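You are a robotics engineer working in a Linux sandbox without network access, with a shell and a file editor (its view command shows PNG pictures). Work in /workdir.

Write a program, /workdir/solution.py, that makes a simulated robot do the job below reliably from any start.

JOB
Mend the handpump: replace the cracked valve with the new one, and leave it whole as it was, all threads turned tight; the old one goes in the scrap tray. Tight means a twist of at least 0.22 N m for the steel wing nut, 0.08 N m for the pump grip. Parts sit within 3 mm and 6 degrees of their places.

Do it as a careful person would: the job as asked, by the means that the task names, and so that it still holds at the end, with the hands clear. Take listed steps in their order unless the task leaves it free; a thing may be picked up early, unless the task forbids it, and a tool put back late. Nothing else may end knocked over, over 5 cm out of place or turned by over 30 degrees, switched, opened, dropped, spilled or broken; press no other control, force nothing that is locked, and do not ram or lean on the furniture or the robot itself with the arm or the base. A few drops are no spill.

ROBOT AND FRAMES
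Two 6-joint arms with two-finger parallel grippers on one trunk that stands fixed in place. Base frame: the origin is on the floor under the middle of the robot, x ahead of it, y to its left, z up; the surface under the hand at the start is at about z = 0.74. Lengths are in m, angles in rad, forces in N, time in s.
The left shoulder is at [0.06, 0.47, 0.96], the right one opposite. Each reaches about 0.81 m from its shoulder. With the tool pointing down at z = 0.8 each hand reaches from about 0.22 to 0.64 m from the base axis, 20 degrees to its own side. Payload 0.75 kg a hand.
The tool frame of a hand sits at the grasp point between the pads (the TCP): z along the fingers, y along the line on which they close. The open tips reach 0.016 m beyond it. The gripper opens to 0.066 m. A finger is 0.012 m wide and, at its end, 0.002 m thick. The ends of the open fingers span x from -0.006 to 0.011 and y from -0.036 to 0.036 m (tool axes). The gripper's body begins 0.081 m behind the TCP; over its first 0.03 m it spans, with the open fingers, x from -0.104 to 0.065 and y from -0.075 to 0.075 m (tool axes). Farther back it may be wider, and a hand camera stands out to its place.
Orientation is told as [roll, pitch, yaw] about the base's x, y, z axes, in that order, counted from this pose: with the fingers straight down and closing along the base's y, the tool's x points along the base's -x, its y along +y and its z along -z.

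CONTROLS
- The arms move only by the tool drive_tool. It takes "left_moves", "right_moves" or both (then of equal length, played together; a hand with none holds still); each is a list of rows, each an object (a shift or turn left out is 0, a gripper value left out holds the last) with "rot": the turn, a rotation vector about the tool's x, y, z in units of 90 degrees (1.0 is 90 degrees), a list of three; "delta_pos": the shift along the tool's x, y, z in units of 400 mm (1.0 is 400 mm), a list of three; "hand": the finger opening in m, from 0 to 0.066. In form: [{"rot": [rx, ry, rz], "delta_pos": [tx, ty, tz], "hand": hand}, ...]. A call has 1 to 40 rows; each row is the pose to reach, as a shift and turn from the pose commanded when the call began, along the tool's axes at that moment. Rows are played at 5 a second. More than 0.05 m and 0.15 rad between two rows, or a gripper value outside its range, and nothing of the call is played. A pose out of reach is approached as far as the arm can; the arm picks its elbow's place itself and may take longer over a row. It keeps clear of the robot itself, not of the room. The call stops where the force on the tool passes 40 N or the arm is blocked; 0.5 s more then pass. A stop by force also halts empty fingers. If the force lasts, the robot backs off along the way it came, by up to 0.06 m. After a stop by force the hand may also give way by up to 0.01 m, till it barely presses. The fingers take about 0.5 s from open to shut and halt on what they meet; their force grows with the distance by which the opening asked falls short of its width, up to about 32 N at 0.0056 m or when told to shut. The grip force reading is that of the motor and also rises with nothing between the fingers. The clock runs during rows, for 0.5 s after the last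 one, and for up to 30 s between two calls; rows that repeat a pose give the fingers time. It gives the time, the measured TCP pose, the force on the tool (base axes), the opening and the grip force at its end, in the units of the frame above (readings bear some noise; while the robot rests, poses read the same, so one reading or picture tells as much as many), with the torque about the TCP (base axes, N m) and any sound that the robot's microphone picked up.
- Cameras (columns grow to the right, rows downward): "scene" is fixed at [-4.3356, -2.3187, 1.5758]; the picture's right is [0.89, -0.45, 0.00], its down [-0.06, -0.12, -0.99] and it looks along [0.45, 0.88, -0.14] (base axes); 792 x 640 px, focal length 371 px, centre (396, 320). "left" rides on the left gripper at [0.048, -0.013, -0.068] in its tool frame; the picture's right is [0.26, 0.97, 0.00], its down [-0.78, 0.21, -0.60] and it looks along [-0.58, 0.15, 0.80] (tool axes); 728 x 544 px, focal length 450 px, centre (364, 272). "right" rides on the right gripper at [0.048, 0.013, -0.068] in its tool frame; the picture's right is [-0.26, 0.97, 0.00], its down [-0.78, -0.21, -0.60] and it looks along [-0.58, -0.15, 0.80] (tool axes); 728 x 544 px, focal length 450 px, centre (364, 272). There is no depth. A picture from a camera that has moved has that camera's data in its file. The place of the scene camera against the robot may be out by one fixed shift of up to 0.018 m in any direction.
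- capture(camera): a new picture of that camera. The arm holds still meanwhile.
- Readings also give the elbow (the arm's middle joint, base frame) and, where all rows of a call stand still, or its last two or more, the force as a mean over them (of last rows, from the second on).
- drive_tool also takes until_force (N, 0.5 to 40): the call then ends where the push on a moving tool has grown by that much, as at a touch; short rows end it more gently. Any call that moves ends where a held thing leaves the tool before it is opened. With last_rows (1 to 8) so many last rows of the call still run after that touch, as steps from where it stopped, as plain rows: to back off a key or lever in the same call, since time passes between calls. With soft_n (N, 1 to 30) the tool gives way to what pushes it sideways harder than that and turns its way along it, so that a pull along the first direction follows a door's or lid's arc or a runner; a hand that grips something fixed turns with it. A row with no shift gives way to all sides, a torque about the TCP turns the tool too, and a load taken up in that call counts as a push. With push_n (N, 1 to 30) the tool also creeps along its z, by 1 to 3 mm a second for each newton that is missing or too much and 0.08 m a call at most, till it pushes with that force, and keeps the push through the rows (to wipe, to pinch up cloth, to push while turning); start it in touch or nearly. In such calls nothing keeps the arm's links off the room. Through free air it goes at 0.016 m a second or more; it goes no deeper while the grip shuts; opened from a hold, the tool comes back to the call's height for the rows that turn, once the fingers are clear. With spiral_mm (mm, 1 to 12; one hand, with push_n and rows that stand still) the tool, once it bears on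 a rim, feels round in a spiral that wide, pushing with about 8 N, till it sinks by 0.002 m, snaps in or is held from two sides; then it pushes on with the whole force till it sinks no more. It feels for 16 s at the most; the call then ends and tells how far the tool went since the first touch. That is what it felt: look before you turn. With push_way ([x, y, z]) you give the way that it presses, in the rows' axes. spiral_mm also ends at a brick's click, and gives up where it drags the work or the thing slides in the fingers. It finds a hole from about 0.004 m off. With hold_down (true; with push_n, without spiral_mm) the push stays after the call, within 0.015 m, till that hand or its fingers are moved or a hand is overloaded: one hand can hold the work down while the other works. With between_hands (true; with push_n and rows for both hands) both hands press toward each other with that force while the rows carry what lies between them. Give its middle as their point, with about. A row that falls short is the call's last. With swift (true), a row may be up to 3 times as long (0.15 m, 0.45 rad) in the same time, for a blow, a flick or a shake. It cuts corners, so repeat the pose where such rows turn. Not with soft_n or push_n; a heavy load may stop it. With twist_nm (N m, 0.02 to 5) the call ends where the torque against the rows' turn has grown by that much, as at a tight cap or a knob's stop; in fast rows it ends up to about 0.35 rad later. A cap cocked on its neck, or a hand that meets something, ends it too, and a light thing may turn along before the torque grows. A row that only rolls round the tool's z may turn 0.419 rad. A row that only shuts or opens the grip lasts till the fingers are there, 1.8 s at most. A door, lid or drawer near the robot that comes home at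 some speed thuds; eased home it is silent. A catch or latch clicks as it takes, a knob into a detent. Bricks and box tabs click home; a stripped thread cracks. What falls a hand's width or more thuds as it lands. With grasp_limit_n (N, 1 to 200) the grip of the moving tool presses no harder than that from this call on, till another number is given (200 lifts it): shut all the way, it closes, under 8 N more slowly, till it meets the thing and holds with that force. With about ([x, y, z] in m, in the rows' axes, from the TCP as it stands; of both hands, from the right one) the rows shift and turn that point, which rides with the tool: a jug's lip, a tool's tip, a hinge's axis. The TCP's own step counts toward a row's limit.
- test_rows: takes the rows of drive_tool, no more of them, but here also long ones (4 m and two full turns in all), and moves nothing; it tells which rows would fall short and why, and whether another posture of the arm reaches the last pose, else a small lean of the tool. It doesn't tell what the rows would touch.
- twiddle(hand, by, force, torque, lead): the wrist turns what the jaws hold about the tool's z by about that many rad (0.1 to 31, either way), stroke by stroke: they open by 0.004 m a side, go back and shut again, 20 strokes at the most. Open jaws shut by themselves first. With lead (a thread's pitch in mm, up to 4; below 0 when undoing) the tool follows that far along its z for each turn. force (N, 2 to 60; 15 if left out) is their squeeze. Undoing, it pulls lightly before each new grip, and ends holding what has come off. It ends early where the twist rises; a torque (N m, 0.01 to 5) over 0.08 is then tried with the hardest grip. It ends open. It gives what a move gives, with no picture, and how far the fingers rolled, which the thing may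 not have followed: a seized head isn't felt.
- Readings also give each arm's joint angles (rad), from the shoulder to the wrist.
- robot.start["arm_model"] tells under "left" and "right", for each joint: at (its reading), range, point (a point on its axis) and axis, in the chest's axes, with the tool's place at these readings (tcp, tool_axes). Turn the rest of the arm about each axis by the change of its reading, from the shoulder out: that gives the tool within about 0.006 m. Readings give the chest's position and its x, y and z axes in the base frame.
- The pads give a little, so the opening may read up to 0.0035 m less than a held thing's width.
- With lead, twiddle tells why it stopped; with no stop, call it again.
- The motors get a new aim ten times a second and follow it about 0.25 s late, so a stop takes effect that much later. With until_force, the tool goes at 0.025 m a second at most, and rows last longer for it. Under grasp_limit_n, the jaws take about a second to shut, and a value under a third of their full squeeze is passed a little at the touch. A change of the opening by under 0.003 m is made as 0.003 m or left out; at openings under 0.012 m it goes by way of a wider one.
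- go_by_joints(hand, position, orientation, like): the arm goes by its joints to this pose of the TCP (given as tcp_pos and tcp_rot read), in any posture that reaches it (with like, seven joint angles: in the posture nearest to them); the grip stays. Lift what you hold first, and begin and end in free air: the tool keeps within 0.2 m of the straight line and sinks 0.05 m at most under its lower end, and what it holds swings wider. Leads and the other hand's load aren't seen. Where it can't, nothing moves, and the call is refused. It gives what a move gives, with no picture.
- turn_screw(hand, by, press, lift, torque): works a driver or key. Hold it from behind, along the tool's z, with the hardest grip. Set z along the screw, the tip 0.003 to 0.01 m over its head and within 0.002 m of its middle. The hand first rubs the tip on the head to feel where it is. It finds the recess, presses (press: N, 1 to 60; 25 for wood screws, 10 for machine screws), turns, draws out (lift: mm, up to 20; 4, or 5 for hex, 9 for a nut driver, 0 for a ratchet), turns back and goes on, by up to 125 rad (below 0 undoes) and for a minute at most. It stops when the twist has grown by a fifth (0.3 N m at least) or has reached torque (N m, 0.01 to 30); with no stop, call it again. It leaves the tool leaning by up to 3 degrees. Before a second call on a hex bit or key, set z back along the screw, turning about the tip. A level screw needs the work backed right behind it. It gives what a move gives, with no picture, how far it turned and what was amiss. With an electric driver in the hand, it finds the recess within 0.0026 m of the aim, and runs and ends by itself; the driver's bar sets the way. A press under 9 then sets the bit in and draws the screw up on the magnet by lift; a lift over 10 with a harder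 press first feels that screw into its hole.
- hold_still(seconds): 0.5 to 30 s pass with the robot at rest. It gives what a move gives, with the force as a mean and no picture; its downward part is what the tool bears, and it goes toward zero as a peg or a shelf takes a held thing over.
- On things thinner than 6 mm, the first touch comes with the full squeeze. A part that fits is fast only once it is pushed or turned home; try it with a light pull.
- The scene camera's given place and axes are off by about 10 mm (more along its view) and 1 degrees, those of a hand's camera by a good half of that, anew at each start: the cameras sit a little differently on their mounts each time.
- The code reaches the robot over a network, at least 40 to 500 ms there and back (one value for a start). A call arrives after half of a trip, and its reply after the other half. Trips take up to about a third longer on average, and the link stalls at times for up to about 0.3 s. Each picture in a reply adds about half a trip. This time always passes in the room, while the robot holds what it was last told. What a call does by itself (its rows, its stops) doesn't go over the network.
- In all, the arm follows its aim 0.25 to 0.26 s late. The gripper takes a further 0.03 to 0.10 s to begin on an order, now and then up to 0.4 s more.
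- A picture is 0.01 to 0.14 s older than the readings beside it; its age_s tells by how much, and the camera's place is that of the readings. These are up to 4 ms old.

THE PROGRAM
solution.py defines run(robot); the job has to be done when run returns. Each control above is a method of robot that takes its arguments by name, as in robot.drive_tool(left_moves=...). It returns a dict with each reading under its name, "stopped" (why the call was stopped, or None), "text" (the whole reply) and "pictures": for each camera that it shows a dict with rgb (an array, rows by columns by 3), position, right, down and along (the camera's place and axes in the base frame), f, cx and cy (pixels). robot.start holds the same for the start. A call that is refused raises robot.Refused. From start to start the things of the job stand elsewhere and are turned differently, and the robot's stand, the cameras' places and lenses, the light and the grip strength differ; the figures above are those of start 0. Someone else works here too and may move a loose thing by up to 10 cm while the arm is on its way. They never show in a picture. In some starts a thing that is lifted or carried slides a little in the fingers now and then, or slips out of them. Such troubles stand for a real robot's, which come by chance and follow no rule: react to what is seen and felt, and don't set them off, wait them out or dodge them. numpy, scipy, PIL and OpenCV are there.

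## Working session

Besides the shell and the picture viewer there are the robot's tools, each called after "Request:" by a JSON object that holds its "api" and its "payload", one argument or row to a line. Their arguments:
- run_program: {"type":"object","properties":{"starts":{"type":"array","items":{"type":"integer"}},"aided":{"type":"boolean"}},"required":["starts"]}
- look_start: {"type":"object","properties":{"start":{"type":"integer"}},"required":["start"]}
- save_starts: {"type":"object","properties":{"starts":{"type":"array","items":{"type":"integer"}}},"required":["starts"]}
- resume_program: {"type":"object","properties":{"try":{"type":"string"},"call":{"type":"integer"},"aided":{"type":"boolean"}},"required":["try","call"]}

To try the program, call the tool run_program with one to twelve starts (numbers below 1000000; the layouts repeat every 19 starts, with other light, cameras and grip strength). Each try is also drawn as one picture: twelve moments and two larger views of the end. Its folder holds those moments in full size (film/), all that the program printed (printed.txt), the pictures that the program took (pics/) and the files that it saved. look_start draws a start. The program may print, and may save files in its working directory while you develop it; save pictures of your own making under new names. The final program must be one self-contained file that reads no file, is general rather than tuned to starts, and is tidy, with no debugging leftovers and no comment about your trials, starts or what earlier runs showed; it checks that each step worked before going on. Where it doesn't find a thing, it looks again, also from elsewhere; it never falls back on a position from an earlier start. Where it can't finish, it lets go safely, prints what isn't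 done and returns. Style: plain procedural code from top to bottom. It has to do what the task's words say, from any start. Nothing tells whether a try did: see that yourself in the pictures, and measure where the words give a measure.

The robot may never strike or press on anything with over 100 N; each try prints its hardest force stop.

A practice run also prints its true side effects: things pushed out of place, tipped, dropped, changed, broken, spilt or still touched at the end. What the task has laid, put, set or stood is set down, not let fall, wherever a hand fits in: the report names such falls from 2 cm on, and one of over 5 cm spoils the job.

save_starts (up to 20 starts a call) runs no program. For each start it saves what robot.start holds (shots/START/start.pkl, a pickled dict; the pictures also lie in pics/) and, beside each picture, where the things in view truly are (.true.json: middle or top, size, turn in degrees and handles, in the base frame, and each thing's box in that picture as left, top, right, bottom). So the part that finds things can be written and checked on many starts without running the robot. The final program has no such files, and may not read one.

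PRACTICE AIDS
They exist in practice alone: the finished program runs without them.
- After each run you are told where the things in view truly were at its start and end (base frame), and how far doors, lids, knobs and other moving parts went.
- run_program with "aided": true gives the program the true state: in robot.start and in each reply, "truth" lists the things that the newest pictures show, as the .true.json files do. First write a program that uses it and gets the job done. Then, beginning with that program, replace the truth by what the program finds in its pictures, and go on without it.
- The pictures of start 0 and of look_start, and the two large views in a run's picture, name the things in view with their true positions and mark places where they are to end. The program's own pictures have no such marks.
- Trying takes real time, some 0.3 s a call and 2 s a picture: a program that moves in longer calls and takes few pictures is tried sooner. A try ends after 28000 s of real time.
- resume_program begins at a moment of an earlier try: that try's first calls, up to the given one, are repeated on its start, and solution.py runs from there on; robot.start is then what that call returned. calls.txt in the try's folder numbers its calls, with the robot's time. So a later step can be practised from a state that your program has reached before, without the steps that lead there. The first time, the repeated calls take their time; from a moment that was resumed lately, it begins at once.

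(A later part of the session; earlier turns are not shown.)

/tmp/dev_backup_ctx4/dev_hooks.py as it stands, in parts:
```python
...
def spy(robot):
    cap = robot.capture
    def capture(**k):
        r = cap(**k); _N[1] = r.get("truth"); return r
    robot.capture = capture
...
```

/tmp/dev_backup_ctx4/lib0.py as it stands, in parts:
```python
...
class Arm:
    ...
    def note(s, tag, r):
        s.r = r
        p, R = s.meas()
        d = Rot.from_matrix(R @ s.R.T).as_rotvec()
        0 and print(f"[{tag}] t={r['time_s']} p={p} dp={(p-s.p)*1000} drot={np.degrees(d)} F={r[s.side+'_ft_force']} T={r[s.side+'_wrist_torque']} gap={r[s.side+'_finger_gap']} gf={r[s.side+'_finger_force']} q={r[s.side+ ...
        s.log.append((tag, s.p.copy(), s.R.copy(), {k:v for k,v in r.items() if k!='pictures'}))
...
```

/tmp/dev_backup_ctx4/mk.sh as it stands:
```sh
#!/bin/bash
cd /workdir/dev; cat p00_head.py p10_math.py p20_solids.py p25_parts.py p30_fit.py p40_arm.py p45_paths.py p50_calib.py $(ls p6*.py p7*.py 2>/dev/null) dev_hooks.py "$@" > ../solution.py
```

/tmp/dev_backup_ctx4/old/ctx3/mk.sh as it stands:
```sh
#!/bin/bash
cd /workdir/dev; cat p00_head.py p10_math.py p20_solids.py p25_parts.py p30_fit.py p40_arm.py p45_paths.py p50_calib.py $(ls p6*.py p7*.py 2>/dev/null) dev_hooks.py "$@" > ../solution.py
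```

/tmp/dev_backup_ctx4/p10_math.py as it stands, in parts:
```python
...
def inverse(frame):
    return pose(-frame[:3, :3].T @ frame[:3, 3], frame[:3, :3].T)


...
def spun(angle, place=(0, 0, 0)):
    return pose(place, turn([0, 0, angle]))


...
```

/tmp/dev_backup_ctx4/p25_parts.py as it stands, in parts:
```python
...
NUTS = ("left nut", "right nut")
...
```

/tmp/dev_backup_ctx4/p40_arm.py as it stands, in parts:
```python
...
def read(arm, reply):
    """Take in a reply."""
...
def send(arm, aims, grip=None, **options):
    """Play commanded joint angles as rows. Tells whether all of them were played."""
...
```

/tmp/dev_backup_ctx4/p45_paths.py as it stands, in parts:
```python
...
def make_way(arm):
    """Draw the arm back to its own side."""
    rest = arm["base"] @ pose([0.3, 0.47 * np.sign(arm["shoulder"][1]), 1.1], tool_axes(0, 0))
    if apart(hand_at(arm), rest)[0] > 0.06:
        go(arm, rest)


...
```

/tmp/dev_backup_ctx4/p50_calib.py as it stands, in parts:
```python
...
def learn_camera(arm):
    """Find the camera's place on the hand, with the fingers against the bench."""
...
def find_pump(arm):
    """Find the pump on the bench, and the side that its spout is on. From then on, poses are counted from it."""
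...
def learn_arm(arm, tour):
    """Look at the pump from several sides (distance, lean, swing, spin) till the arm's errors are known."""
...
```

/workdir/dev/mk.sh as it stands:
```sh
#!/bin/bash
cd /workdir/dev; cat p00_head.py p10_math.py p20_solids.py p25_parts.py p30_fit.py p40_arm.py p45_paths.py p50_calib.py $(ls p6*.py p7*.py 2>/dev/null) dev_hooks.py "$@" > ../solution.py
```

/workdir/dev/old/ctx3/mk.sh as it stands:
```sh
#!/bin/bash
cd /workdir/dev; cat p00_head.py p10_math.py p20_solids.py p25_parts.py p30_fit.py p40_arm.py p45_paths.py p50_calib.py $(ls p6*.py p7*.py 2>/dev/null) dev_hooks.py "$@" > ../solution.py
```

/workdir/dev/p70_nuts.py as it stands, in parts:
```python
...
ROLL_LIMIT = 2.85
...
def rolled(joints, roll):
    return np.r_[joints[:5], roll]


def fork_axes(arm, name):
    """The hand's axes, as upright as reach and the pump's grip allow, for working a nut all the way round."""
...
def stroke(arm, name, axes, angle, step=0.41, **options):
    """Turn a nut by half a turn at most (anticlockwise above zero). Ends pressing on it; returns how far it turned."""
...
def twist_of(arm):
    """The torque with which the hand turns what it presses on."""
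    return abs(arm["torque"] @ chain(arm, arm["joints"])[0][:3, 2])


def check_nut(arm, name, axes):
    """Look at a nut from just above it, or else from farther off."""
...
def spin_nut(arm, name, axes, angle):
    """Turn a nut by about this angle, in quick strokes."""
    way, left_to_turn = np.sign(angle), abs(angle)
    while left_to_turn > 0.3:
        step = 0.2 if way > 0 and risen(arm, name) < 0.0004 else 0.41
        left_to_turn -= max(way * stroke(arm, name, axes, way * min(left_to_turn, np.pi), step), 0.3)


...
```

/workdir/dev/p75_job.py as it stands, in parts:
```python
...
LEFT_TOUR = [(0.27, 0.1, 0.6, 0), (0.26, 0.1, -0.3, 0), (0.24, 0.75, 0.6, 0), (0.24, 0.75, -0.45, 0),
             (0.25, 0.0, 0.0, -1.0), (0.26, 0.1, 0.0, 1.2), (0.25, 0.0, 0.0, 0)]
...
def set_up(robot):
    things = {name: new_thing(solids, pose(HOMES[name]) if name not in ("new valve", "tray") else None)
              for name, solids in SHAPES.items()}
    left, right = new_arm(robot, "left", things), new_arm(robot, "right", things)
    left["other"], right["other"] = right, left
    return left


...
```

```bash
cd /workdir/runs; tail -c +14001 /tmp/tw.txt | sed -E 's/\([0-9]+\)//g' | cut -c1-900; for s in 0 1 4 6; do echo "== 026 $s"; grep "TWIST" 026_start$s/log.txt | awk '{printf "%s %s:%s ", substr($2,1,1),$4,$5}' | cut -c1-1500; echo; done
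```

```text
0.41 -157:0.5 -160:0.48 -163:0.48 -165:0.53 -168:0.62 STOP: the held thing left the tool; [z-1.3 y-64]
 right turn -0.0 tw 0.08 > 12:0.47 10:0.62 7:0.75 5:0.69 2:0.76 -1:0.8 -3:0.83 -6:0.91 -9:0.95 -12:0.97 -15:1.08 -17:0.95 -20:1.12 -23:1.13 -25:1.23 -28:1.24 -29:1.31 -31:1.29 -33:1.37 -35:1.46 -36:1.42 -37:1.48 -38:1.5 -39:1.49 -40:1.54 -41:1.53 -43:0.68 -44:1.53 -45:1.42 -46:1.58 -47:1.63 [z0.1 y-114] [z0.7 y-148]
 left turn -2.0 tw 0.01 > 92:0.26 90:0.42 88:0.45 85:0.47 83:0.48 80:0.49 77:0.49 74:0.51 71:0.53 68:0.55 66:0.54 63:0.55 60:0.57 58:0.61 55:0.6 52:0.64 49:0.69 46:0.68 43:0.72 41:0.7 37:0.71 35:0.71 32:0.76 29:0.77 26:0.75 24:0.79 20:0.82 18:0.78 15:0.84 12:0.82 9:0.84 6:0.84 3:0.88 1:0.92 -2:0.89 -5:0.89 -8:0.92 -11:0.92 -13:0.93 -16:0.94 -19:0.96 -22:0.98 -25:0.97 -27:0.94 -31:1.02 -34:0.95 -36:1.03 -39:1.05 -42:1.08 -44:1.07 -47:1.12 -50:1.15 -53:1.09 -56:1.17 -58:1.11 -61:1.19 -63:1.14 -66:1.21 -68:1.22 -71:1.25 -73:1.24 -75:1.26 -75:2.03 STOP: the held thing left the tool; [z0.4 y45] [z-0.6 y-113]
 right turn -1.0 tw 0.13 > -38:0.86 [z0.4 y-113]
== start 8
 [z0.3 y179]
 right turn -97.0 tw 0.05 > [z0.2 y81]
 right turn -97.0 tw 0.09 > [z-0.3 y-19]
 right turn -97.0 tw 0.06 > [z0.1 y-118]
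 right turn -97.0 tw 0.11 > [z-0.6 y143]
 right turn -35.0 tw 0.10 > 7:0.16 4:0.24 1:0.29 -2:0.27 -4:0.31 -7:0.32 -10:0.36 -12:0.45 -16:0.43 -18:0.53 -21:0.49 -24:0.53 -27:0.6 -29:0.57 -32:0.65 -35:0.7 -38:0.77 -40:0.73 -43:0.82 -46:0.88 -49:0.92 -52:0.94 -54:0.97 -57:1.01 -60:1.02 -63:1.09 -65:1.18 -68:1.26 -70:1.27 -72:1.31 -73:1.37 -75:1.3 -77:1.33 -78:1.38 -80:1.4 -82:1.5 -82:1.43 -84:1.41 -85:1.41 -86:1.41 -88:1.54 -88:1.48 -89:1.6 [z-0.9 y17] [z-0.1 y98]
 left turn -2.0 tw 0.00 > -16:0.28 -18:0.27 -21:0.3 -24:0.33 -26:0.34 -29:0.35 -32:0.35 -35:0.38 -38:0.4 -41:0.3 -43:0.35 -46:0.39 -49:0.39 -52:0.41 -55:0.41 -58:0.37 -60:0.4 -63:0.44 -66:0.45 -69:0.45 -72:0.46 -75:0.48 -78:0.46 -80:0.49 -84:0.48 -86:0.47 -89:0.5 -92:0.48 -95:0.51 -98:0.48 -101:0.46 -103:0.46 -106:0.47 -109:0.48 -112:0.49 -115:0.55 -118:0.51 -120:0.53 -124:0.56 -126:0.55 -129:0.56 -132:0.58 -135:0.63 -137:0.59 -140:0.59 -144:0.58 -146:0.6 -149:0.6 -152:0.6 -155:0.61 -157:0.64 -160:0.63 -163:0.62 -166:0.66 -169:0.66 [z-0.0 y-55]
 left turn -1.0 tw 0.01 > 11:0.43 9:0.65 6:0.66 4:0.67 0:0.67 -2:0.69 -5:0.69 -8:0.76 -11:0.72 -14:0.7 -17:0.73 -19:0.72 -22:0.71 -25:0.73 -28:0.72 -31:0.79 -34:0.74 -36:0.77 -39:0.79 -42:0.83 -45:0.75 -48:0.81 -51:0.83 -53:0.85 -56:0.72 -59:0.79 -62:0.85 -65:0.82 -68:0.85 -70:0.81 -73:0.87 -76:0.89 -79:0.95 -82:0.94 -85:0.91 -88:1.0 -90:0.99 -93:0.94 -96:0.9 -99:0.96 -102:1.05 -105:0.99 -108:1.05 -110:1.03 -113:1.0 -116:1.01 -119:1.05 -122:1.03 -124:1.04 -128:1.06 -130:1.05 -133:1.04 -136:1.14 -138:1.17 -141:1.16 -144:1.19 -146:1.21 -148:1.19 -151:1.17 -153:1.15 -156:1.19 -158:1.17 -161:1.17 -163:1.21 -165:1.21 -168:1.25 STOP: the held thing left the tool; [z-0.4 y129]
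 left turn -2.0 tw 0.08 > 15:0.77 13:1.19 11:1.19 8:1.21 6:1.25 4:1.24 2:1.27 -0:1.25 -2:1.27 -5:1.21 -7:1.35 -8:1.32 -10:1.29 -12:1.37 -13:1.34 -15:1.38 -17:1.4 -18:1.42 -19:1.39 -21:1.41 -22:1.4 -24:1.34 -25:1.35 -27:1.41 -28:1.36 -30:1.42 -31:1.39 -32:1.39 -34:1.41 -35:1.4 -37:1.44 -38:1.46 -39:1.41 -40:1.44 -42:1.41 -43:1.48 -44:1.46 -45:1.47 -46:1.45 -47:1.45 -48:1.46 -50:1.52 -51:1.49 -52:1.5 -52:1.44 -54:1.51 -54:1.59 -55:1.63 [z-0.4 y62] [z-0.2 y17]
 right turn -3.0 tw 0.02 > 94:0.65 93:1.0 [z0.2 y18]
== start 10
 [z0.1 y120]
 right turn -97.0 tw 0.09 > [z0.4 y20]
 right turn -94.0 tw 0.05 > [z-0.5 y-73]
 right turn -63.0 tw 0.01 > -47:0.21 -49:0.27 -52:0.24 -55:0.3 -58:0.23 -61:0.23 -64:0.24 -67:0.27 -70:0.23 -72:0.25 -75:0.21 -78:0.16 -81:0.17 -84:0.14 -87:0.18 -90:0.02 -93:0.01 -95:0.03 -98:0.08 -101:0.05 -104:0.09 -107:0.09 -110:0.09 -113:0.12 -115:0.08 -119:0.12 -121:0.1 -124:0.05 -127:0.06 -130:0.03 -133:0.02 -136:0.05 -138:0.05 -141:0.04 -144:0.01 -147:0.1 -150:0.12 -152:0.17 -156:0.14 -158:0.12 -161:0.11 -164:0.15 -167:0.08 -170:0.09 [z-0.3 y37]
 right turn -1.0 tw 0.01 > -56:0.25 -58:0.39 -60:0.38 -63:0.47 -66:0.5 -69:0.55 -71:0.49 -74:0.57 -78:0.3 -80:0.28 -84:0.26 -86:0.29 -89:0.29 -92:0.18 -95:0.15 -98:0.22 -101:0.16 -104:0.08 -107:0.04 -110:0.1 -113:0.03 -116:0.08 -118:0.14 -121:0.13 -124:0.12 -127:0.15 -129:0.13 -132:0.1 -135:0.05 -138:0.07 -141:0.03 -144:0.05 -147:0.08 -150:0.13 -153:0.08 -156:0.09 -158:0.05 -161:0.1 -164:0.07 -167:0.09 -170:0.09 [z0.0 y17]
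 right turn -2.0 tw 0.02 > 104:0.24 101:0.61 99:0.62 96:0.71 94:0.75 91:0.76 88:0.9 86:0.85 83:0.97 80:0.95 78:1.12 75:1.11 73:1.12 70:1.22 68:1.27 66:1.32 64:1.25 62:1.35 60:1.34 59:1.39 58:1.36 56:1.48 55:1.42 54:1.54 53:1.56 52:1.55 51:1.52 50:1.57 50:1.58 49:1.63 [z0.1 y-32] [z0.4 y117]
 left turn -2.0 tw 0.00 > 10:0.39 9:0.48 8:0.55 7:0.46 6:0.53 4:0.51 3:0.52 2:0.49 1:0.55 0:0.52 -1:0.58 -2:0.56 -2:0.6 -3:0.53 -5:0.56 -5:0.57 -6:0.57 -7:0.58 -8:0.56 -8:0.55 -9:0.55 -11:0.63 -12:0.6 -12:0.58 -13:0.6 -14:0.57 -15:0.64 -16:0.57 -17:0.69 [z0.3 y90] [z0.4 y-31]
 right turn -1.0 tw 0.03 > 61:0.04 58:0.07 56:0.04 53:0.09 50:0.1 47:0.06 44:0.11 41:0.03 38:0.04 35:0.05 33:0.01 30:0.05 27:0.0 24:0.03 21:0.04 18:0.04 16:0.04 12:0.04 10:0.03 7:0.08 4:0.02 1:0.01 -2:0.01 -5:0.04 -7:0.0 -10:0.03 -13:0.09 -16:0.05 -19:0.07 -22:0.03 -25:0.02 -28:0.03 -31:0.03 -33:0.01 -36:0.02 -39:0.01 -42:0.02 -45:0.04 -47:0.05 -50:0.03 -53:0.03 -56:0.05 -59:0.03 -62:0.05 -64:0.03 -68:0.06 -70:0.05 -73:0.03 -76:0.03 -79:0.01 -82:0.01 -85:0.05 -87:0.04 -90:0.06 -93:0.03 -96:0.06 -99:0.06 -102:0.04 -105:0.08 -107:0.15 -110:0.1 -113:0.13 -116:0.19 -119:0.26 -121:0.24 -124:0.26 -127:0.26 -130:0.29 -133:0.33 -136:0.28 -138:0.23 -141:0.29 -145:0.01 -147:0.01 -150:0.03 -153:0.03 -156:0.05 -159:0.1 -162:0.07 -164:0.14 -168:0.03 -170:0.09 [z-0.3 y149]
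 right turn -0.0 tw 0.12 > 64:0.35 62:0.57 60:0.51 57:0.51 56:1.08 STOP: the held thing left the tool; [z0.0 y148]
== start 12
 [z0.5 y-147]
 right turn -97.0 tw 0.03 > [z-1.0 y107]
 right turn -97.0 tw 0.09 > [z-0.1 y7]
 right turn -97.0 tw 0.02 > [z-0.9 y-91]
 right turn -66.0 tw 0.09 > -74:0.28 -76:0.3 -79:0.36 -82:0.37 -84:0.44 -87:0.48 -90:0.54 -93:0.58 -96:0.59 -98:0.68 -101:0.66 -104:0.72 -107:0.78 -109:0.78 -112:0.81 -115:0.89 -118:0.95 -121:0.92 -123:0.96 -126:1.07 -129:1.08 -132:1.09 -134:1.16 -137:1.16 -139:1.23 -141:1.29 -143:1.33 -145:1.36 -147:1.41 -148:1.43 -149:1.32 -151:1.39 -155:0.04 -158:0.07 -160:0.12 -163:0.07 -166:0.13 -169:0.06 [z-0.3 y136]
 right turn -0.0 tw 0.03 > 43:0.06 40:0.13 38:0.49 35:0.4 33:1.02 31:1.28 27:0.35 24:0.32 21:0.31 19:0.36 16:0.35 13:0.27 10:0.37 8:0.39 4:0.35 2:0.52 -1:0.42 -4:0.49 -7:0.53 -9:0.56 -12:0.62 -15:0.55 -18:0.53 -21:0.58 -24:0.59 -27:0.55 STOP: the force on the tool passed  [z0.1 y130]
 right turn -3.0 tw 0.05 > 31:0.73 29:1.09 27:1.51 26:1.54 25:1.54 24:1.33 23:1.55 22:1.57 21:1.6 20:1.62 [z-0.7 y125] [z-0.2 y12]
 left turn -2.0 tw 0.01 > 81:0.15 78:0.28 76:0.38 73:0.36 70:0.38 68:0.37 65:0.39 62:0.39 59:0.46 56:0.48 53:0.47 50:0.45 48:0.44 45:0.51 42:0.52 39:0.49 36:0.58 34:0.49 31:0.52 28:0.56 25:0.49 22:0.55 19:0.61 16:0.56 14:0.57 11:0.55 8:0.58 5:0.59 2:0.58 -0:0.58 -4:0.6 -6:0.6 -9:0.63 -12:0.64 -15:0.62 -18:0.63 -21:0.66 -23:0.66 -26:0.65 -29:0.68 -32:0.71 -35:0.7 -38:0.7 -40:0.72 -43:0.7 -46:0.68 -49:0.69 -52:0.71 -54:0.71 -58:0.72 -60:0.72 -63:0.75 -66:0.83 -69:0.73 -72:0.76 -74:0.81 -77:0.85 -80:0.83 -83:0.88 -86:0.85 -89:0.92 -92:0.94 -94:0.92 -97:0.93 -100:0.92 -103:0.92 -106:0.92 -109:0.95 -111:0.95 -114:0.97 -117:0.99 -120:1.0 -123:1.06 -125:1.04 -128:1.01 -131:1.03 -134:1.05 -137:1.07 -140:1.09 -142:1.11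 -146:1.17 -148:1.12 -150:1.13 -153:1.2 -156:1.1 -158:1.15 -161:1.18 -163:1.13 -166:1.17 -168:1.17 STOP: the held thing left the tool; [z0.1 y122]
 left turn -1.0 tw 0.08 > 14:0.74 12:1.14 9:1.16 7:1.2 4:1.22 2:1.27 -0:1.22 -2:1.21 -5:1.15 -7:1.36 -8:1.32 -10:1.36 -12:1.29 -14:1.29 -16:1.31 -18:1.3 -19:1.38 -21:1.36 -22:1.35 -24:1.31 -26:1.34 -28:1.39 -29:1.37 -30:1.42 -32:1.45 -33:1.41 -34:1.44 -36:1.42 -37:1.44 -38:1.43 -40:1.5 -41:1.36 -42:1.3 -44:1.49 -45:1.44 -46:1.49 -47:1.37 -49:1.4 -50:1.54 -51:1.46 -52:1.54 -52:1.7 [z-0.0 y61] [z-0.7 y126]
 right turn -1.0 tw 0.05 > 29:0.53 28:0.67 [z-0.2 y126]
== start 14
 [z0.4 y24]
 right turn -97.0 tw 0.05 > [z0.4 y-82]
 right turn -97.0 tw 0.12 > [z0.0 y177]
 right turn -97.0 tw 0.12 > [z-0.0 y85]
 right turn -17.0 tw 0.07 > -31:0.19 -34:0.28 -36:0.36 -39:0.35 -42:0.37 -45:0.4 -48:0.44 -50:0.48 -53:0.57 -56:0.61 -59:0.65 -61:0.69 -64:0.73 -67:0.52 -71:0.38 -73:0.38 -76:0.35 -79:0.37 -82:0.25 -85:0.18 -88:0.12 -91:0.13 -94:0.19 -97:0.13 -99:0.14 -103:0.1 STOP: the held thing left the tool; [z0.5 y32]
 right turn -0.0 tw 0.02 > -65:0.02 -68:0.26 -70:0.6 -72:0.87 -74:0.94 -77:1.02 -80:1.07 -84:0.33 -87:0.35 -89:0.37 -92:0.37 -95:0.27 -98:0.25 -101:0.24 -104:0.21 -108:0.05 -110:0.13 -113:0.08 -116:0.05 -119:0.08 -121:0.11 -124:0.1 -127:0.11 -130:0.16 -133:0.12 -136:0.15 -139:0.09 -141:0.16 -144:0.08 -147:0.04 -150:0.1 -153:0.05 -156:0.08 -159:0.07 -162:0.07 -164:0.05 -167:0.1 -170:0.11 [z-0.5 y18]
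 right turn -0.0 tw 0.15 > 101:0.46 98:0.55 95:0.96 91:0.15 88:0.14 85:0.19 83:0.18 80:0.13 77:0.21 74:0.1 71:0.11 68:0.12 STOP: the held thing left the tool; [z0.3 y16]
 right turn -2.0 tw 0.08 > 95:0.26 92:0.02 89:0.11 87:0.15 84:0.09 81:0.08 78:0.07 75:0.08 72:0.07 69:0.03 STOP: the held thing left the tool; [z0.4 y17]
 right turn -0.0 tw 0.05 > 98:0.39 95:0.71 92:0.17 89:0.14 86:0.15 83:0.2 80:0.09 77:0.12 STOP: the held thing left the tool; [z0.3 y16]
 right turn -0.0 tw 0.05 > 99:0.45 98:0.87 95:0.96 92:1.16 90:1.25 88:1.17 85:1.26 83:1.34 82:1.37 80:1.4 79:1.41 78:1.43 76:1.46 75:1.4 73:1.19 71:1.44 70:1.45 69:1.59 68:1.55 67:1.45 66:1.53 65:1.64 [z-0.2 y-10] [z0.1 y57]
 left turn -1.0 tw 0.01 > -58:0.32 -60:0.64 -60:0.62 -62:0.65 [z0.6 y53] [z-0.4 y-10]
 right turn -0.0 tw 0.12 > 74:0.46 72:0.6 71:0.33 70:0.55 69:0.7 STOP: the held thing left the tool; [z-0.2 y-10]
== 026 0

== 026 1
r -62.89:-61.98 l -46.8:-45.89 r -64.17:-63.27 l -49.33:-49.11 l -51.05:-50.42 l -52.76:-51.8 r -63.32:-62.63 r -65.04:-63.59 l -54.59:-54.09 l -56.31:-55.5 l -58.02:-57.09 l -59.74:-58.9 l -61.46:-60.4 l -63.18:-62.09 l -64.9:-63.56 l -66.62:-65.49 l -68.34:-66.98 l -70.06:-69.28 l -71.78:-70.59 l 109.01:109.53 l 107.29:108.31 l 105.58:106.9 l 103.86:104.83 l 102.14:103.49 l 100.42:101.53 l 98.7:100.2 l 96.98:98.3 l 95.26:96.79 l 93.54:94.77 l 91.82:93.06 l 90.11:91.41 l 88.39:89.74 l 86.67:88.14 l 84.95:86.47 l 83.23:85.05 l 81.51:83.04 l 79.79:81.53 l 78.07:79.44 l 76.35:77.95 l 74.64:76.23 l 72.92:74.34 l 71.2:73.14 l 69.48:71.43 l 67.76:69.73 l 66.04:68.19 l 64.32:66.56 l 62.6:64.91 l 60.88:62.89 l 59.17:61.63 l 57.45:60.41 l 55.73:60.12 l 54.01:59.43 

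== 026 4
r 15.07:15.73 l -97.19:-95.99 r 13.51:13.72 r 11.79:12.4 r 10.07:10.88 r 8.35:8.83 r 6.63:6.99 r 4.91:5.39 r 3.19:3.81 r 1.47:2.03 r -0.24:0.24 r -1.96:-1.18 r -3.68:-2.79 l 80.69:81.12 l 78.97:79.91 l 77.25:77.99 l 75.53:76.38 r -4.82:-3.42 l 74.69:75.42 l 72.97:73.69 l 71.25:71.94 l 69.53:70.2 l 67.81:68.57 l 66.09:66.93 l 64.37:65.21 l 62.65:63.5 l 60.94:61.92 l 59.22:60.28 l 57.5:58.49 l 55.78:56.82 l 54.06:55.17 l 52.34:53.4 l 50.62:51.67 l 48.9:49.92 l 47.18:48.11 l 45.47:46.56 l 44.63:44.62 l 42.91:43.81 l 41.19:42.28 l 39.47:40.72 l 37.75:38.81 l 36.03:37.18 l 34.32:35.12 l 32.6:33.59 l 30.88:32.07 l 29.16:29.92 l 27.44:28.42 l 25.72:26.88 l 24.0:24.85 l 22.28:23.28 l 20.56:21.75 l 21.22:21.91 l 19.5:20.7 l 17.78:18.78 l 16.06:17.32 l 14.34:15.56 l 12.62:14.21 l 10.9:12.33 l 9.18:10.5 l 7.47:8.6 l 5.75:7.18 l 4.03:5.22 l 2.31:3.32 l 0.59:2.19 l -1.13:0.16 l -2.85:-1.76 l -4.57:-3.5 l -6.29:-5.24 l -8.0:-6.68 l -9.72:-8.69 l -11.44:-10.04 l -13.16:-11.9 l -14.88:-13.68 l -16.6:-15.5 l -18.32:-17.29 l -20.04:-18.79 l -21.76:-20.69 l -23.47:-22.17 l -25.19:-24.13 l -26.91:-25.58 l -28.63:-27.59 l -30.35:-29.19 l -32.07:-30.98 l -33.79:-32.66 l -35.51:-34.44 l -37.22:-35.71 l -38.94:-37.68 l -40.66:-39.48 l -42.38:-40.89 l -44.1:-42.66 l -45.82:-44.5 l -47.54:-45.78 l -49.26:-48.21 l -50.98:-49.59 l -52.69:-50.9 l -54.41:-52.58 l -56.13:-54.7 l -57.85:-56.19 l -59.57:-58.1 l -61.29:-59.67 l -63.01:-61.43 l -64.73:-63.1 l -66.45:-64.5 l -68.16:-66.26 l -69.88:-67.48 l -71.

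== 026 6
r 36.99:37.71 r 35.27:36.0 l 28.21:28.66 r 34.5:35.52 r 32.78:33.91 l 24.99:25.75 l 23.27:23.63 l 21.55:22.04 l 19.83:20.44 l 18.11:18.83 l 16.4:17.02 l 14.68:15.62 l 12.96:13.6 l 11.24:12.02 l 9.52:9.91 l 7.8:8.59 l 6.08:6.82 l 4.36:5.11 l 2.64:3.51 l 0.93:1.39 l -0.79:0.22 r 33.03:34.12 r 31.31:32.8 l -2.6:-2.17 l -4.32:-3.68 l -6.04:-5.17 l -7.76:-7.26 l -9.48:-8.46 l -11.2:-10.38 l -12.91:-12.36 l -14.63:-13.59 l -16.35:-15.61 l -18.07:-17.21 l -19.79:-18.9 l -21.51:-20.77 l -23.23:-22.31 l -24.95:-24.15 l -26.67:-25.52 l -28.38:-27.47 l -30.1:-29.07 l -31.82:-30.96 l -33.54:-32.56 l -35.26:-34.34 l -36.98:-35.89 l -38.7:-37.71 l -40.42:-39.43 l -42.14:-40.89 l -43.85:-42.6 l -45.57:-44.48 l -47.29:-45.89 l -47.19:-46.39 l -48.91:-48.1 l -50.63:-49.63 l -52.34:-51.3 l -54.06:-52.87 l -55.78:-54.7 l -57.5:-56.27 l -59.22:-57.96 l -60.94:-59.0 l -62.66:-59.54 l -64.38:-60.21 l -66.1:-60.99 
```

```bash
cd /workdir; cat > dev/helix.py <<'E'
import re,sys,glob,numpy as np
def nuts(run,begin,end=None):
    L=open(run+'/log.txt').read().split('\n')
    i0=[i for i,l in enumerate(L) if l.startswith('##### '+begin)]
    if not i0: return None
    i1=[i for i,l in enumerate(L) if end and l.startswith('##### '+end)]
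    py=[float(re.search(r'\[\S+, (\S+),',l).group(1)) for l in L if 'TRUTH pump barrel' in l][0]
    out={'left':[],'right':[]}
    for l in L[i0[0]:i1[0] if i1 else None]:
        m=re.search(r'TRUTH steel wing nut \[(\S+), (\S+), (\S+)\] yaw (\S+) tilt (\S+) \[(\S+), (\S+)\]',l)
        if m:
            x,y,z,yaw,tilt,f,t=map(float,m.groups())
            if abs(x-.49)<.003 and z<0.925 and z>.9: out['left' if y>py else 'right'].append((yaw,z,f,t))
    return out
H=21.35
def helix(D):
    best=[]
    for ph in np.arange(0,1.25,0.01):
        ok=0;zs=[]
        for yaw,z,f,t in D:
            o=ph+1.25*((yaw+90)/360); c=(z+f+t)/3*1000-902-H/2
            o=o+1.25*np.round((c-o)/1.25)
            e=max(abs(902+o-f*1000),abs(902+o+H/2-z*1000),abs(902+o+H-t*1000))
            ok+=max(e-0.5,0); zs.append(o)
        best.append((ok,ph,zs))
    m=min(b[0] for b in best); g=[b for b in best if b[0]<m+0.03]
    return g[0][1],g[-1][1],m,g[len(g)//2][2]
for run in sys.argv[1:]:
    for lab,args in (('before',('take off the left','lift off')),('after',('screw on the left',))):
        N=nuts(run,*args)
        if not N: continue
        for side,D in N.items():
            D=[d for d in D if d[2]<0.9085]
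            if len(D)<2: continue
            a,b,m,zs=helix(D)
            if lab=='after': print(run[-11:],lab,side,f'phase {a:.2f}-{b:.2f} err {m:.2f} n={len(D)} final z {zs[-1]:.2f} yaw {D[-1][0]}', 'put-on', [ (d[0],d[2]) for d in N[side] if d[2]>0.908][-1:])
E
python dev/helix.py runs/035_start* runs/026_start*
```

```text
/035_start0 after left phase 1.20-1.21 err 0.01 n=23 final z 0.16 yaw -32.0 put-on [(-30.0, 0.909)]
/035_start0 after right phase 0.00-1.24 err 0.16 n=16 final z -0.51 yaw 128.0 put-on [(-50.0, 0.909)]
/035_start1 after left phase 0.00-1.24 err 0.00 n=21 final z 0.37 yaw -15.0 put-on [(-30.0, 0.909)]
/035_start1 after right phase 0.75-0.77 err 0.21 n=13 final z -0.18 yaw -1.0 put-on [(110.0, 0.909)]
035_start10 after left phase 0.00-1.24 err 0.00 n=21 final z 0.19 yaw -1.0 put-on [(-28.0, 0.909)]
035_start10 after right phase 0.39-0.42 err 0.00 n=14 final z -0.33 yaw 58.0 put-on [(179.0, 0.909)]
035_start12 after left phase 0.00-1.24 err 0.00 n=24 final z 0.28 yaw -29.0 put-on [(-28.0, 0.909)]
035_start12 after right phase 0.30-0.32 err 0.24 n=15 final z -0.50 yaw 36.0 put-on [(-68.0, 0.909)]
035_start14 after left phase 1.20-1.20 err 0.08 n=39 final z 0.13 yaw -37.0 put-on [(-28.0, 0.909)]
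035_start14 after right phase 1.10-1.11 err 0.24 n=18 final z -0.17 yaw -100.0 put-on [(0.0, 0.909)]
/035_start2 after left phase 1.17-1.23 err 0.15 n=6 final z 0.15 yaw -31.0 put-on [(-30.0, 0.909)]
/035_start2 after right phase 0.61-0.66 err 0.30 n=10 final z -0.51 yaw -60.0 put-on [(140.0, 0.909)]
/035_start3 after left phase 1.24-1.24 err 0.26 n=22 final z 1.08 yaw -135.0 put-on [(-31.0, 0.909)]
/035_start3 after right phase 0.00-1.24 err 0.35 n=13 final z -0.89 yaw 19.0 put-on [(-39.0, 0.909)]
/035_start4 after left phase 1.12-1.12 err 0.08 n=22 final z 0.13 yaw -15.0 put-on [(-14.0, 0.909)]
/035_start4 after right phase 1.10-1.12 err 0.00 n=13 final z -0.49 yaw 168.0 put-on [(-31.0, 0.909)]
/035_start5 after left phase 1.16-1.22 err 0.11 n=6 final z 0.15 yaw -30.0 put-on [(-30.0, 0.909)]
/035_start5 after right phase 0.53-0.55 err 0.00 n=12 final z -0.49 yaw -28.0 put-on [(141.0, 0.909)]
/035_start6 after left phase 1.01-1.02 err 0.93 n=19 final z -0.07 yaw -45.0 put-on [(-30.0, 0.909)]
/035_start6 after right phase 1.14-1.17 err 0.06 n=12 final z -0.48 yaw 157.0 put-on [(-47.0, 0.909)]
/035_start8 after left phase 1.16-1.16 err 0.10 n=22 final z 0.13 yaw -28.0 put-on [(-32.0, 0.909)]
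/035_start8 after right phase 0.56-0.69 err 0.38 n=11 final z -0.56 yaw -72.0 put-on [(142.0, 0.909)]
/026_start1 after left phase 1.16-1.21 err 0.38 n=10 final z -0.09 yaw -98.0 put-on [(-40.0, 0.909)]
/026_start1 after right phase 0.36-0.47 err 0.00 n=15 final z -0.11 yaw 117.0 put-on [(179.0, 0.909)]
026_start12 after left phase 1.06-1.09 err 0.16 n=21 final z -0.01 yaw -43.0 put-on [(-41.0, 0.909)]
026_start12 after right phase 0.52-0.53 err 0.34 n=15 final z -0.50 yaw -27.0 put-on [(110.0, 0.909)]
026_start16 after left phase 1.10-1.16 err 0.06 n=9 final z -0.03 yaw -63.0 put-on [(-40.0, 0.909)]
026_start16 after right phase 1.08-1.11 err 0.01 n=8 final z -0.16 yaw -92.0 put-on [(-20.0, 0.909)]
/026_start4 after left phase 0.37-0.40 err 0.42 n=21 final z 0.00 yaw 159.0 put-on [(160.0, 0.909)]
/026_start4 after right phase 1.03-1.24 err 0.25 n=15 final z -0.33 yaw -154.0 put-on [(-33.0, 0.909)]
/026_start5 after left phase 0.32-0.47 err 0.00 n=19 final z 0.43 yaw -82.0 put-on [(157.0, 0.909)]
/026_start6 after left phase 0.47-0.48 err 0.15 n=21 final z 0.05 yaw 147.0 put-on [(150.0, 0.909)]
/026_start6 after right phase 1.21-1.22 err 0.34 n=15 final z -0.18 yaw -134.0 put-on [(-51.0, 0.909)]
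/026_start8 after left phase 1.09-1.12 err 0.19 n=21 final z 0.07 yaw -30.0 put-on [(-29.0, 0.909)]
/026_start8 after right phase 0.87-1.10 err 0.00 n=8 final z -0.38 yaw -125.0 put-on [(-40.0, 0.909)]
```

```bash
cd /workdir/runs; ls -d 0[12]* 03[0-3]* | tr '\n' ' '; for r in 02[0-5]_* 02[7-9]* 03[0-3]*; do n=$(grep -c "TWIST" $r/log.txt 2>/dev/null); echo -n "$r:$n "; done; echo; grep -v TRUTH 026_start1/log.txt | awk '/##### tighten/{f=1} f' | grep "TWIST\|stroke" | head -70 | cut -c1-150
```

```text
010_start4 011_start4 012_start4 013_start4 014_start4 015_start4 016_start4 017_start4 018_start4 019_start4 020_start4 021_start4 022_start4 023_start4 024_start4 025_start0 025_start4 025_start5 025_start6 026_start0 026_start1 026_start12 026_start16 026_start2 026_start3 026_start4 026_start5 026_start6 026_start8 027_start2 028_start3 029_start2 030_start3 031_start2 032_start3 033_start0 020_start4:0 021_start4:0 022_start4:0 023_start4:40 024_start4:0 025_start0:0 025_start4:0 025_start5:0 025_start6:0 027_start2:0 028_start3:0 029_start2:0 030_start3:0 031_start2:0 032_start3:0 033_start0:0 
```

```bash
cd /workdir/runs; grep -n "#####" 026_start1/log.txt | tail -4; for r in 026_start1 026_start12 026_start16 023_start4; do echo == $r; grep  "TWIST\|^stroke\|TRUTH steel" $r/log.txt | tail -125 | awk '/TWIST/{printf "%s|%s|%s ", substr($2,1,1),$5,$6; next} /stroke/{printf "\n<%s %s> ", $2,$4; next} {printf "{y=%s yaw %s} ", $6,$9}' | cut -c1-700 | tail -22; done; grep -A2 "TWIST" 026_start1/log.txt | head -6 | cut -c1-200
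```

```text
850:##### put back the cage
909:##### put back barrel, head and cover
1041:##### screw on the left wing nut
1177:##### screw on the right wing nut
== 026_start1
<right -180.0> 
<right -180.0> 
<right -180.0> 
<right -180.0> 
<right -179.0> 
<right -180.0> 
<right -180.0> 
<right -20.0> {y=0.04, yaw -1.0} 
<right -162.0> 
<right -180.0> {y=0.04, yaw 15.0} {y=0.04, yaw 15.0} 
<right -97.0> 
<right -97.0> 
<right -97.0> 
<right -97.0> 
<right -47.0> r|-61.98|0.23 {y=0.04, yaw 118.0} {y=0.16, yaw 103.0} {y=0.04, yaw 118.0} 
<left -97.0> 
<left -36.0> l|-45.89|0.32 {y=0.16, yaw -29.0} {y=0.04, yaw 118.0} {y=0.04, yaw 118.0} 
<right -0.0> r|-63.27|0.329 {y=0.04, yaw 117.0} {y=0.16, yaw -29.0} {y=0.04, yaw 117.0} 
<left -3.0> l|-49.11|0.121 l|-50.42|0.231 l|-51.8|0.319 {y=0.16, yaw -36.0} {y=0.04, yaw 117.0} {y=0.04, yaw 117.0} 
<right -0.0> r|-62.63|0.304 r|-63.59|0.514 {y=0.04, yaw 117.0} {y=0.16, yaw -36.0} {y=0.04, yaw 117.0} 
<left -2.0> l|-54.09|0.14 l|-55.5|0.28 l|-57.09|0.31 l|-58.9|0.37 l|-60.4|0.37 l|-62.09|0.29 l|-63.56|0.36 l|-65.49|0.4 l|-66.98|0.41 l|-69.28|0.42 l|-70.59|0.46 {y=0.16, yaw -53.0} {y=0.04, yaw 117.0} 
<left -1.0> l|109.53|0.07 l|108.31|0.301 l|106.9|0.471 l|104.83|0.48 l|103.49|0.479 l|101.53|0.499 l|100.2|0.489 l|98.3|0.51 l|96.79|0.5 l|94.77|0.54 l|93.06|0.549 l|91.41|0.62 l|89.74|0.58 l|88.14|0.649 l|86.47|0.61 l|85.05|0.649 l|83.04|0.66 l|81.53|0.72 l|79.44|0.761 l|77.95|0.71 l|76.23|0.78 l|74.34|0.6 l|73.14|0.768 l|71.43|0.82 l|69.73|0.84 l|68.19|0.909 l|66.56|0.91 l|64.91|0.94 l|62.89|0.95 l|61.63|1.08 l|60.41|1.479 l|60.12|2.068 l|59.43|2.789 {y=0.16, yaw -98.0} {y=0.04, yaw 117.0} 
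== 026_start12
l|-45.59|0.282 l|-47.67|0.296 l|-48.89|0.233 l|-50.58|0.294 l|-52.45|0.292 l|-54.6|0.277 l|-55.79|0.283 l|-57.42|0.301 l|-59.13|0.313 l|-61.06|0.326 l|-62.91|0.292 l|-64.6|0.348 l|-66.2|0.395 l|-68.08|0.266 l|-69.65|0.334 l|-71.37|0.283 l|-73.22|0.373 l|-74.89|0.368 l|-76.83|0.336 l|-78.3|0.377 l|-79.9|0.33 l|-81.68|0.326 l|-83.41|0.29 l|-85.06|0.292 l|-86.83|0.325 l|-88.68|0.37 l|-90.27|0.331 l|-92.0|0.403 l|-93.6|0.409 l|-95.31|0.339 l|-97.03|0.416 l|-98.88|0.377 l|-100.48|0.406 l|-102.09|0.375 l|-104.19|0.386 l|-105.83|0.377 l|-107.07|0.411 l|-109.07|0.418 l|-110.96|0.416 l|-112.38|0.396 l|-114.07|0.386 l|-116.31|0.439 l|-117.55|0.44 l|-119.49|0.458 {y=0.16, yaw 77.0} {y=0.04, yaw -28.0} 
<left -3.0> l|60.31|0.168 l|58.85|0.425 l|57.19|0.502 l|55.53|0.445 l|53.81|0.442 l|51.81|0.461 l|50.32|0.473 l|48.71|0.492 l|47.05|0.45 l|44.99|0.481 l|43.62|0.495 l|41.61|0.456 l|40.25|0.497 l|38.3|0.465 l|36.75|0.526 l|34.74|0.533 l|33.22|0.504 l|31.71|0.487 l|29.82|0.483 l|28.32|0.535 l|26.44|0.531 l|24.54|0.549 l|23.0|0.555 l|21.34|0.572 l|19.44|0.574 l|17.77|0.602 l|16.27|0.551 l|14.38|0.533 l|12.61|0.582 l|10.72|0.594 l|9.39|0.614 l|7.69|0.6 l|6.03|0.598 l|3.77|0.62 l|2.5|0.624 l|0.68|0.587 l|-1.04|0.619 l|-2.65|0.65 l|-4.65|0.612 l|-5.97|0.636 l|-7.66|0.627 l|-9.28|0.67 l|-10.98|0.666 l|-12.57|0.691 l|-14.56|0.689 l|-16.22|0.714 l|-17.76|0.702 l|-19.57|0.704 l|-21.19|0.709 l|-22.94|0
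== 026_start16
<right -180.0> 
<right -180.0> 
<right -180.0> 
<right -180.0> 
<right -180.0> 
<right -180.0> 
<right -180.0> 
<right -180.0> 
<right -39.0> {y=0.04, yaw 156.0} 
<right -138.0> 
<right -180.0> 
<right -18.0> {y=0.04, yaw 169.0} {y=0.04, yaw 169.0} 
<right -97.0> 
<right -97.0> 
<right -69.0> r|-96.02|0.195 {y=0.04, yaw -91.0} {y=0.16, yaw 145.0} 
<left -97.0> 
<left -32.0> l|0.79|0.138 l|-1.1|0.245 {y=0.16, yaw 14.0} {y=0.04, yaw -91.0} 
<right -5.0> r|82.55|0.223 r|81.44|0.4 {y=0.04, yaw -92.0} {y=0.16, yaw 14.0} 
<left -10.0> l|-9.96|0.258 l|-12.17|0.245 l|-13.38|0.227 l|-15.25|0.235 l|-17.03|0.273 l|-19.03|0.265 l|-20.26|0.264 l|-22.13|0.246 l|-24.28|0.217 l|-25.46|0.245 l|-27.24|0.254 l|-29.1|0.305 {y=0.16, yaw -13.0} {y=0.04, yaw -92.0} 
<right -2.0> r|84.65|0.206 r|83.44|0.383 r|82.1|0.567 {y=0.04, yaw -92.0} {y=0.16, yaw -13.0} 
<left -4.0> l|-31.68|0.131 l|-33.67|0.284 l|-35.08|0.299 l|-36.88|0.298 l|-38.49|0.307 l|-40.06|0.285 l|-41.91|0.314 l|-43.78|0.266 l|-45.33|0.289 l|-47.1|0.313 l|-48.77|0.355 l|-50.41|0.337 l|-52.3|0.348 l|-53.89|0.419 l|-55.37|0.337 l|-57.49|0.398 l|-59.19|0.349 l|-60.6|0.427 l|-62.64|0.445 l|-63.87|0.446 l|-66.08|0.435 l|-67.37|0.46 {y=0.16, yaw -51.0} 
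<left -2.0> l|-67.33|0.249 l|-68.78|0.485 l|-70.66|0.465 l|-72.04|0.506 l|-74.09|0.536 l|-75.47|0.527 l|-77.39|0.518 l|-79.16|0.58 l|-80.49|0.693 l|-81.68|1.065 l|-82.76|1.393 l|-83.72|1.717 l|-84.68|2.14 l|-86.3|2.078 l|-87.48|2.393 {y=0.16, yaw -63.0} 
== 023_start4
{y=0.399, yaw 0.0} {y=0.316, yaw 158.0} {y=0.399, yaw 0.0} {y=0.316, yaw 158.0} {y=0.359, yaw -9.0} {y=0.316, yaw 158.0} {y=0.36, yaw -10.0} {y=0.316, yaw 158.0} 
<left -113.0> 
<left -179.0> 
<left -180.0> 
<left -179.0> {y=0.36, yaw 57.0} {y=0.316, yaw 158.0} 
<left -179.0> 
<left -180.0> 
<left -179.0> 
<left -180.0> {y=0.36, yaw 57.0} {y=0.316, yaw 158.0} 
<left -179.0> 
<left -180.0> {y=0.36, yaw 55.0} {y=0.316, yaw 158.0} 
<left -149.0> 
<left -149.0> 
<left -149.0> 
<left -149.0> 
<left -122.0> -|0.0253|2.2 -|0.0253|2.2 -|0.0253|2.6 -|0.0253|2.1 -|0.0253|2.3 -|0.0253|2.1 -|0.0253|2.8 -|0.0253|2.2 -|0.0253|2.8 -|0.0253|2.0 -|0.0253|2.0 -|0.0246|0.0 -|0.0246|0.1 -|0.025|0.8 -|0.025|1.0 -|0.025|1.1 -|0.025|1.6 -|0.0246|0.0 -|0.0248|0.0 -|0.0248|0.3 -|0.0249|0.2 -|0.025|0.8 -|0.0248|0.6 -|0.0249|0.6 -|0.0249|0.8 -|0.0246|0.0 -|0.0246|0.1 -|0.0248|0.1 -|0.0248|0.5 -|0.0248|0.4 -|0.025|1.2 -|0.0246|0.0 -|0.0246|0.0 -|0.0248|0.6 -|0.0249|0.9 -|0.0249|1.3 -|0.025|0.9 -|0.0248|0.4 -|0.0248|0.3 -|0.0248|0.7 {y=0.36, yaw 41.0} {y=0.316, yaw 158.0} 
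TWIST right nut -62.89 -61.98 0.23 0.0255 1.0
   . l t=996.7 n=3 p=[ -1.67 -58.53 210.55] gap=25.1 F=[ 0.4  0.5 -1.7] T=[ 0.   -0.01 -0.06] lag=[-0.15 -2.5  -0.   -0.26 -0.86  0.76]  
picture 72 left t=996.7
--
TWIST left nut -46.8 -45.89 0.32 0.0258 2.8
   . l t=1034.6 n=3 p=[ -0.65  60.02 209.34] gap=25.1 F=[-0.2  1.3 -2.5] T=[-0.02  0.03 -0.03] lag=[-0.35 -2.12 -0.68 -0.15 -0.32  0.26]  
```

```bash
cd /workdir/dev; grep -il "crack\|sound\|heard" ../runs/035_*/log.txt ../runs/026_*/log.txt | head; grep -ih "sound\|heard" ../runs/035_*/log.txt | cut -c1-400 | sed -E 's/.*lag=\[[^]]*\]//' | sort | uniq -c | head; cat > x1.py <<'E'

def probe(arm, name, way, limit, most):
    axes = fork_axes(arm, name); check_nut(arm, name, axes)
    total = 0
    while total < most:
        thing = arm["things"][name]
        t = stroke(arm, name, axes, way * 2.4, 0.06, twist_nm=0.1) if way < 0 else stroke(arm, name, axes, 0.001)
        total += abs(t)
        start = arm["joints"][5]; out = []; tw = 0
        if way > 0 or abs(t) < 2.2:
            while tw < limit and abs(arm["aim"][5]) < ROLL_LIMIT + 0.1 and total + abs(arm["joints"][5] - start) < most:
                if not send(arm, [rolled(arm["aim"], arm["aim"][5] + way * 0.035)] * 2): break
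                tw = twist_of(arm); out.append(f"{np.degrees(arm['joints'][5]-start):.0f}:{tw:.2f}")
        thing["at"] = thing["at"] @ spun(arm["joints"][5] - start); total += abs(arm["joints"][5] - start) + 0.05
        note("PROBE", name, way, np.degrees(t).round(), " ".join(out))
        check_nut(arm, name, axes)
        if tw >= limit: break

def run(robot):
    spy(robot); arm = set_up(robot); right = arm["other"]
    make_way(right); learn_camera(arm); find_pump(arm); learn_arm(arm, LEFT_TOUR); right["base"] = arm["base"]
    L, R = NUTS
    def loosen(name, a):
        axes = fork_axes(arm, name); check_nut(arm, name, axes); spin_nut(arm, name, axes, a); check_nut(arm, name, axes)
    if inverse(arm["base"])[1, 3] > 0.25:
        probe(arm, R, -1, 1.0, 2); probe(arm, L, -1, 1.0, 2)
        probe(arm, R, 1, 3.0, 1.5); probe(arm, L, 1, 3.0, 1.5)
        loosen(R, 4); loosen(L, 4)
        probe(arm, L, -1, 1.0, 12); probe(arm, R, -1, 1.5, 12)
    else:
        probe(arm, L, 1, 3.0, 1.0); probe(arm, R, 1, 3.0, 1.0)
        loosen(R, 4); loosen(L, 4)
        probe(arm, R, -1, 1.0, 12); probe(arm, L, -1, 1.5, 12)
E
bash mk.sh x1.py
```

```text
../runs/035_start0/log.txt
../runs/035_start1/log.txt
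../runs/035_start10/log.txt
../runs/035_start12/log.txt
../runs/035_start14/log.txt
../runs/035_start18/log.txt
../runs/035_start2/log.txt
../runs/035_start3/log.txt
../runs/035_start4/log.txt
../runs/035_start5/log.txt
      1  stopped in row 8 (left hand): the held thing left the tool; the commanded pose is now the measured one ['heard: thud', 'stopped in row 8 (left hand): the held thing left the tool; the commanded pose is now the measured one']
```

Request:
{"api": "run_program", "payload": {
  "starts": [2,4],
  "aided": true
}}

```text
start 2: the program ran to its end; ended at 484 s after 317 calls; force stops 0; side effects: none; picture: runs/036_start2/film.png
truly, at the start (base frame, m): new valve middle [0.299, 0.103, 0.751], turned 49.0 degrees; pump barrel middle [0.49, 0.2, 0.82], turned -90.0 degrees; spout head middle [0.467, 0.2, 0.875], turned -90.0 degrees; pump cover middle [0.49, 0.2, 0.903], turned -90.0 degrees; steel wing nut middle [0.49, 0.26, 0.913], turned -90.0 degrees; pump grip middle [0.49, 0.2, 0.948], turned -90.0 degrees; scrap top [0.505, -0.087, 0.744], turned 25.0 degrees; scrap tray middle [0.505, -0.087, 0.755], turned 25.0 degrees
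truly, at the end (base frame, m): new valve middle [0.299, 0.103, 0.751], turned 49.0 degrees; pump barrel middle [0.49, 0.2, 0.82], turned -90.0 degrees; spout head middle [0.467, 0.2, 0.875], turned -90.0 degrees; pump cover middle [0.491, 0.2, 0.903], turned -90.0 degrees; steel wing nut middle [0.49, 0.26, 0.913], turned -90.0 degrees; pump grip middle [0.49, 0.2, 0.948], turned -90.0 degrees; leaflet middle [0.814, 0.365, 0.873], turned -103.0 degrees; scrap tray middle [0.505, -0.087, 0.755], turned 25.0 degrees; crusher crank middle [0.539, -0.612, 0.773], turned -2.0 degrees

start 4: the program ran to its end; ended at 583 s after 396 calls; force stops 0; side effects: none; picture: runs/036_start4/film.png
truly, at the start (base frame, m): new valve middle [0.296, 0.049, 0.751], turned 68.0 degrees; pump barrel middle [0.49, 0.3, 0.82], turned -90.0 degrees; spout head middle [0.467, 0.3, 0.875], turned -90.0 degrees; pump cover middle [0.49, 0.3, 0.903], turned -90.0 degrees; steel wing nut middle [0.49, 0.36, 0.913], turned -90.0 degrees; steel wing nut middle [0.49, 0.24, 0.913], turned -90.0 degrees; pump grip middle [0.49, 0.3, 0.948], turned -90.0 degrees
truly, at the end (base frame, m): new valve middle [0.296, 0.049, 0.751], turned 68.0 degrees; pump barrel middle [0.49, 0.3, 0.82], turned -90.0 degrees; spout head middle [0.466, 0.3, 0.875], turned -91.0 degrees; pump cover middle [0.49, 0.3, 0.903], turned -91.0 degrees; steel wing nut middle [0.49, 0.36, 0.912], turned 129.0 degrees; steel wing nut middle [0.49, 0.24, 0.913], turned -90.0 degrees; pump grip middle [0.49, 0.3, 0.948], turned -90.0 degrees; scrap top [0.534, 0.034, 0.744], turned 171.0 degrees; scrap tray middle [0.534, 0.034, 0.755], turned 171.0 degrees
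```

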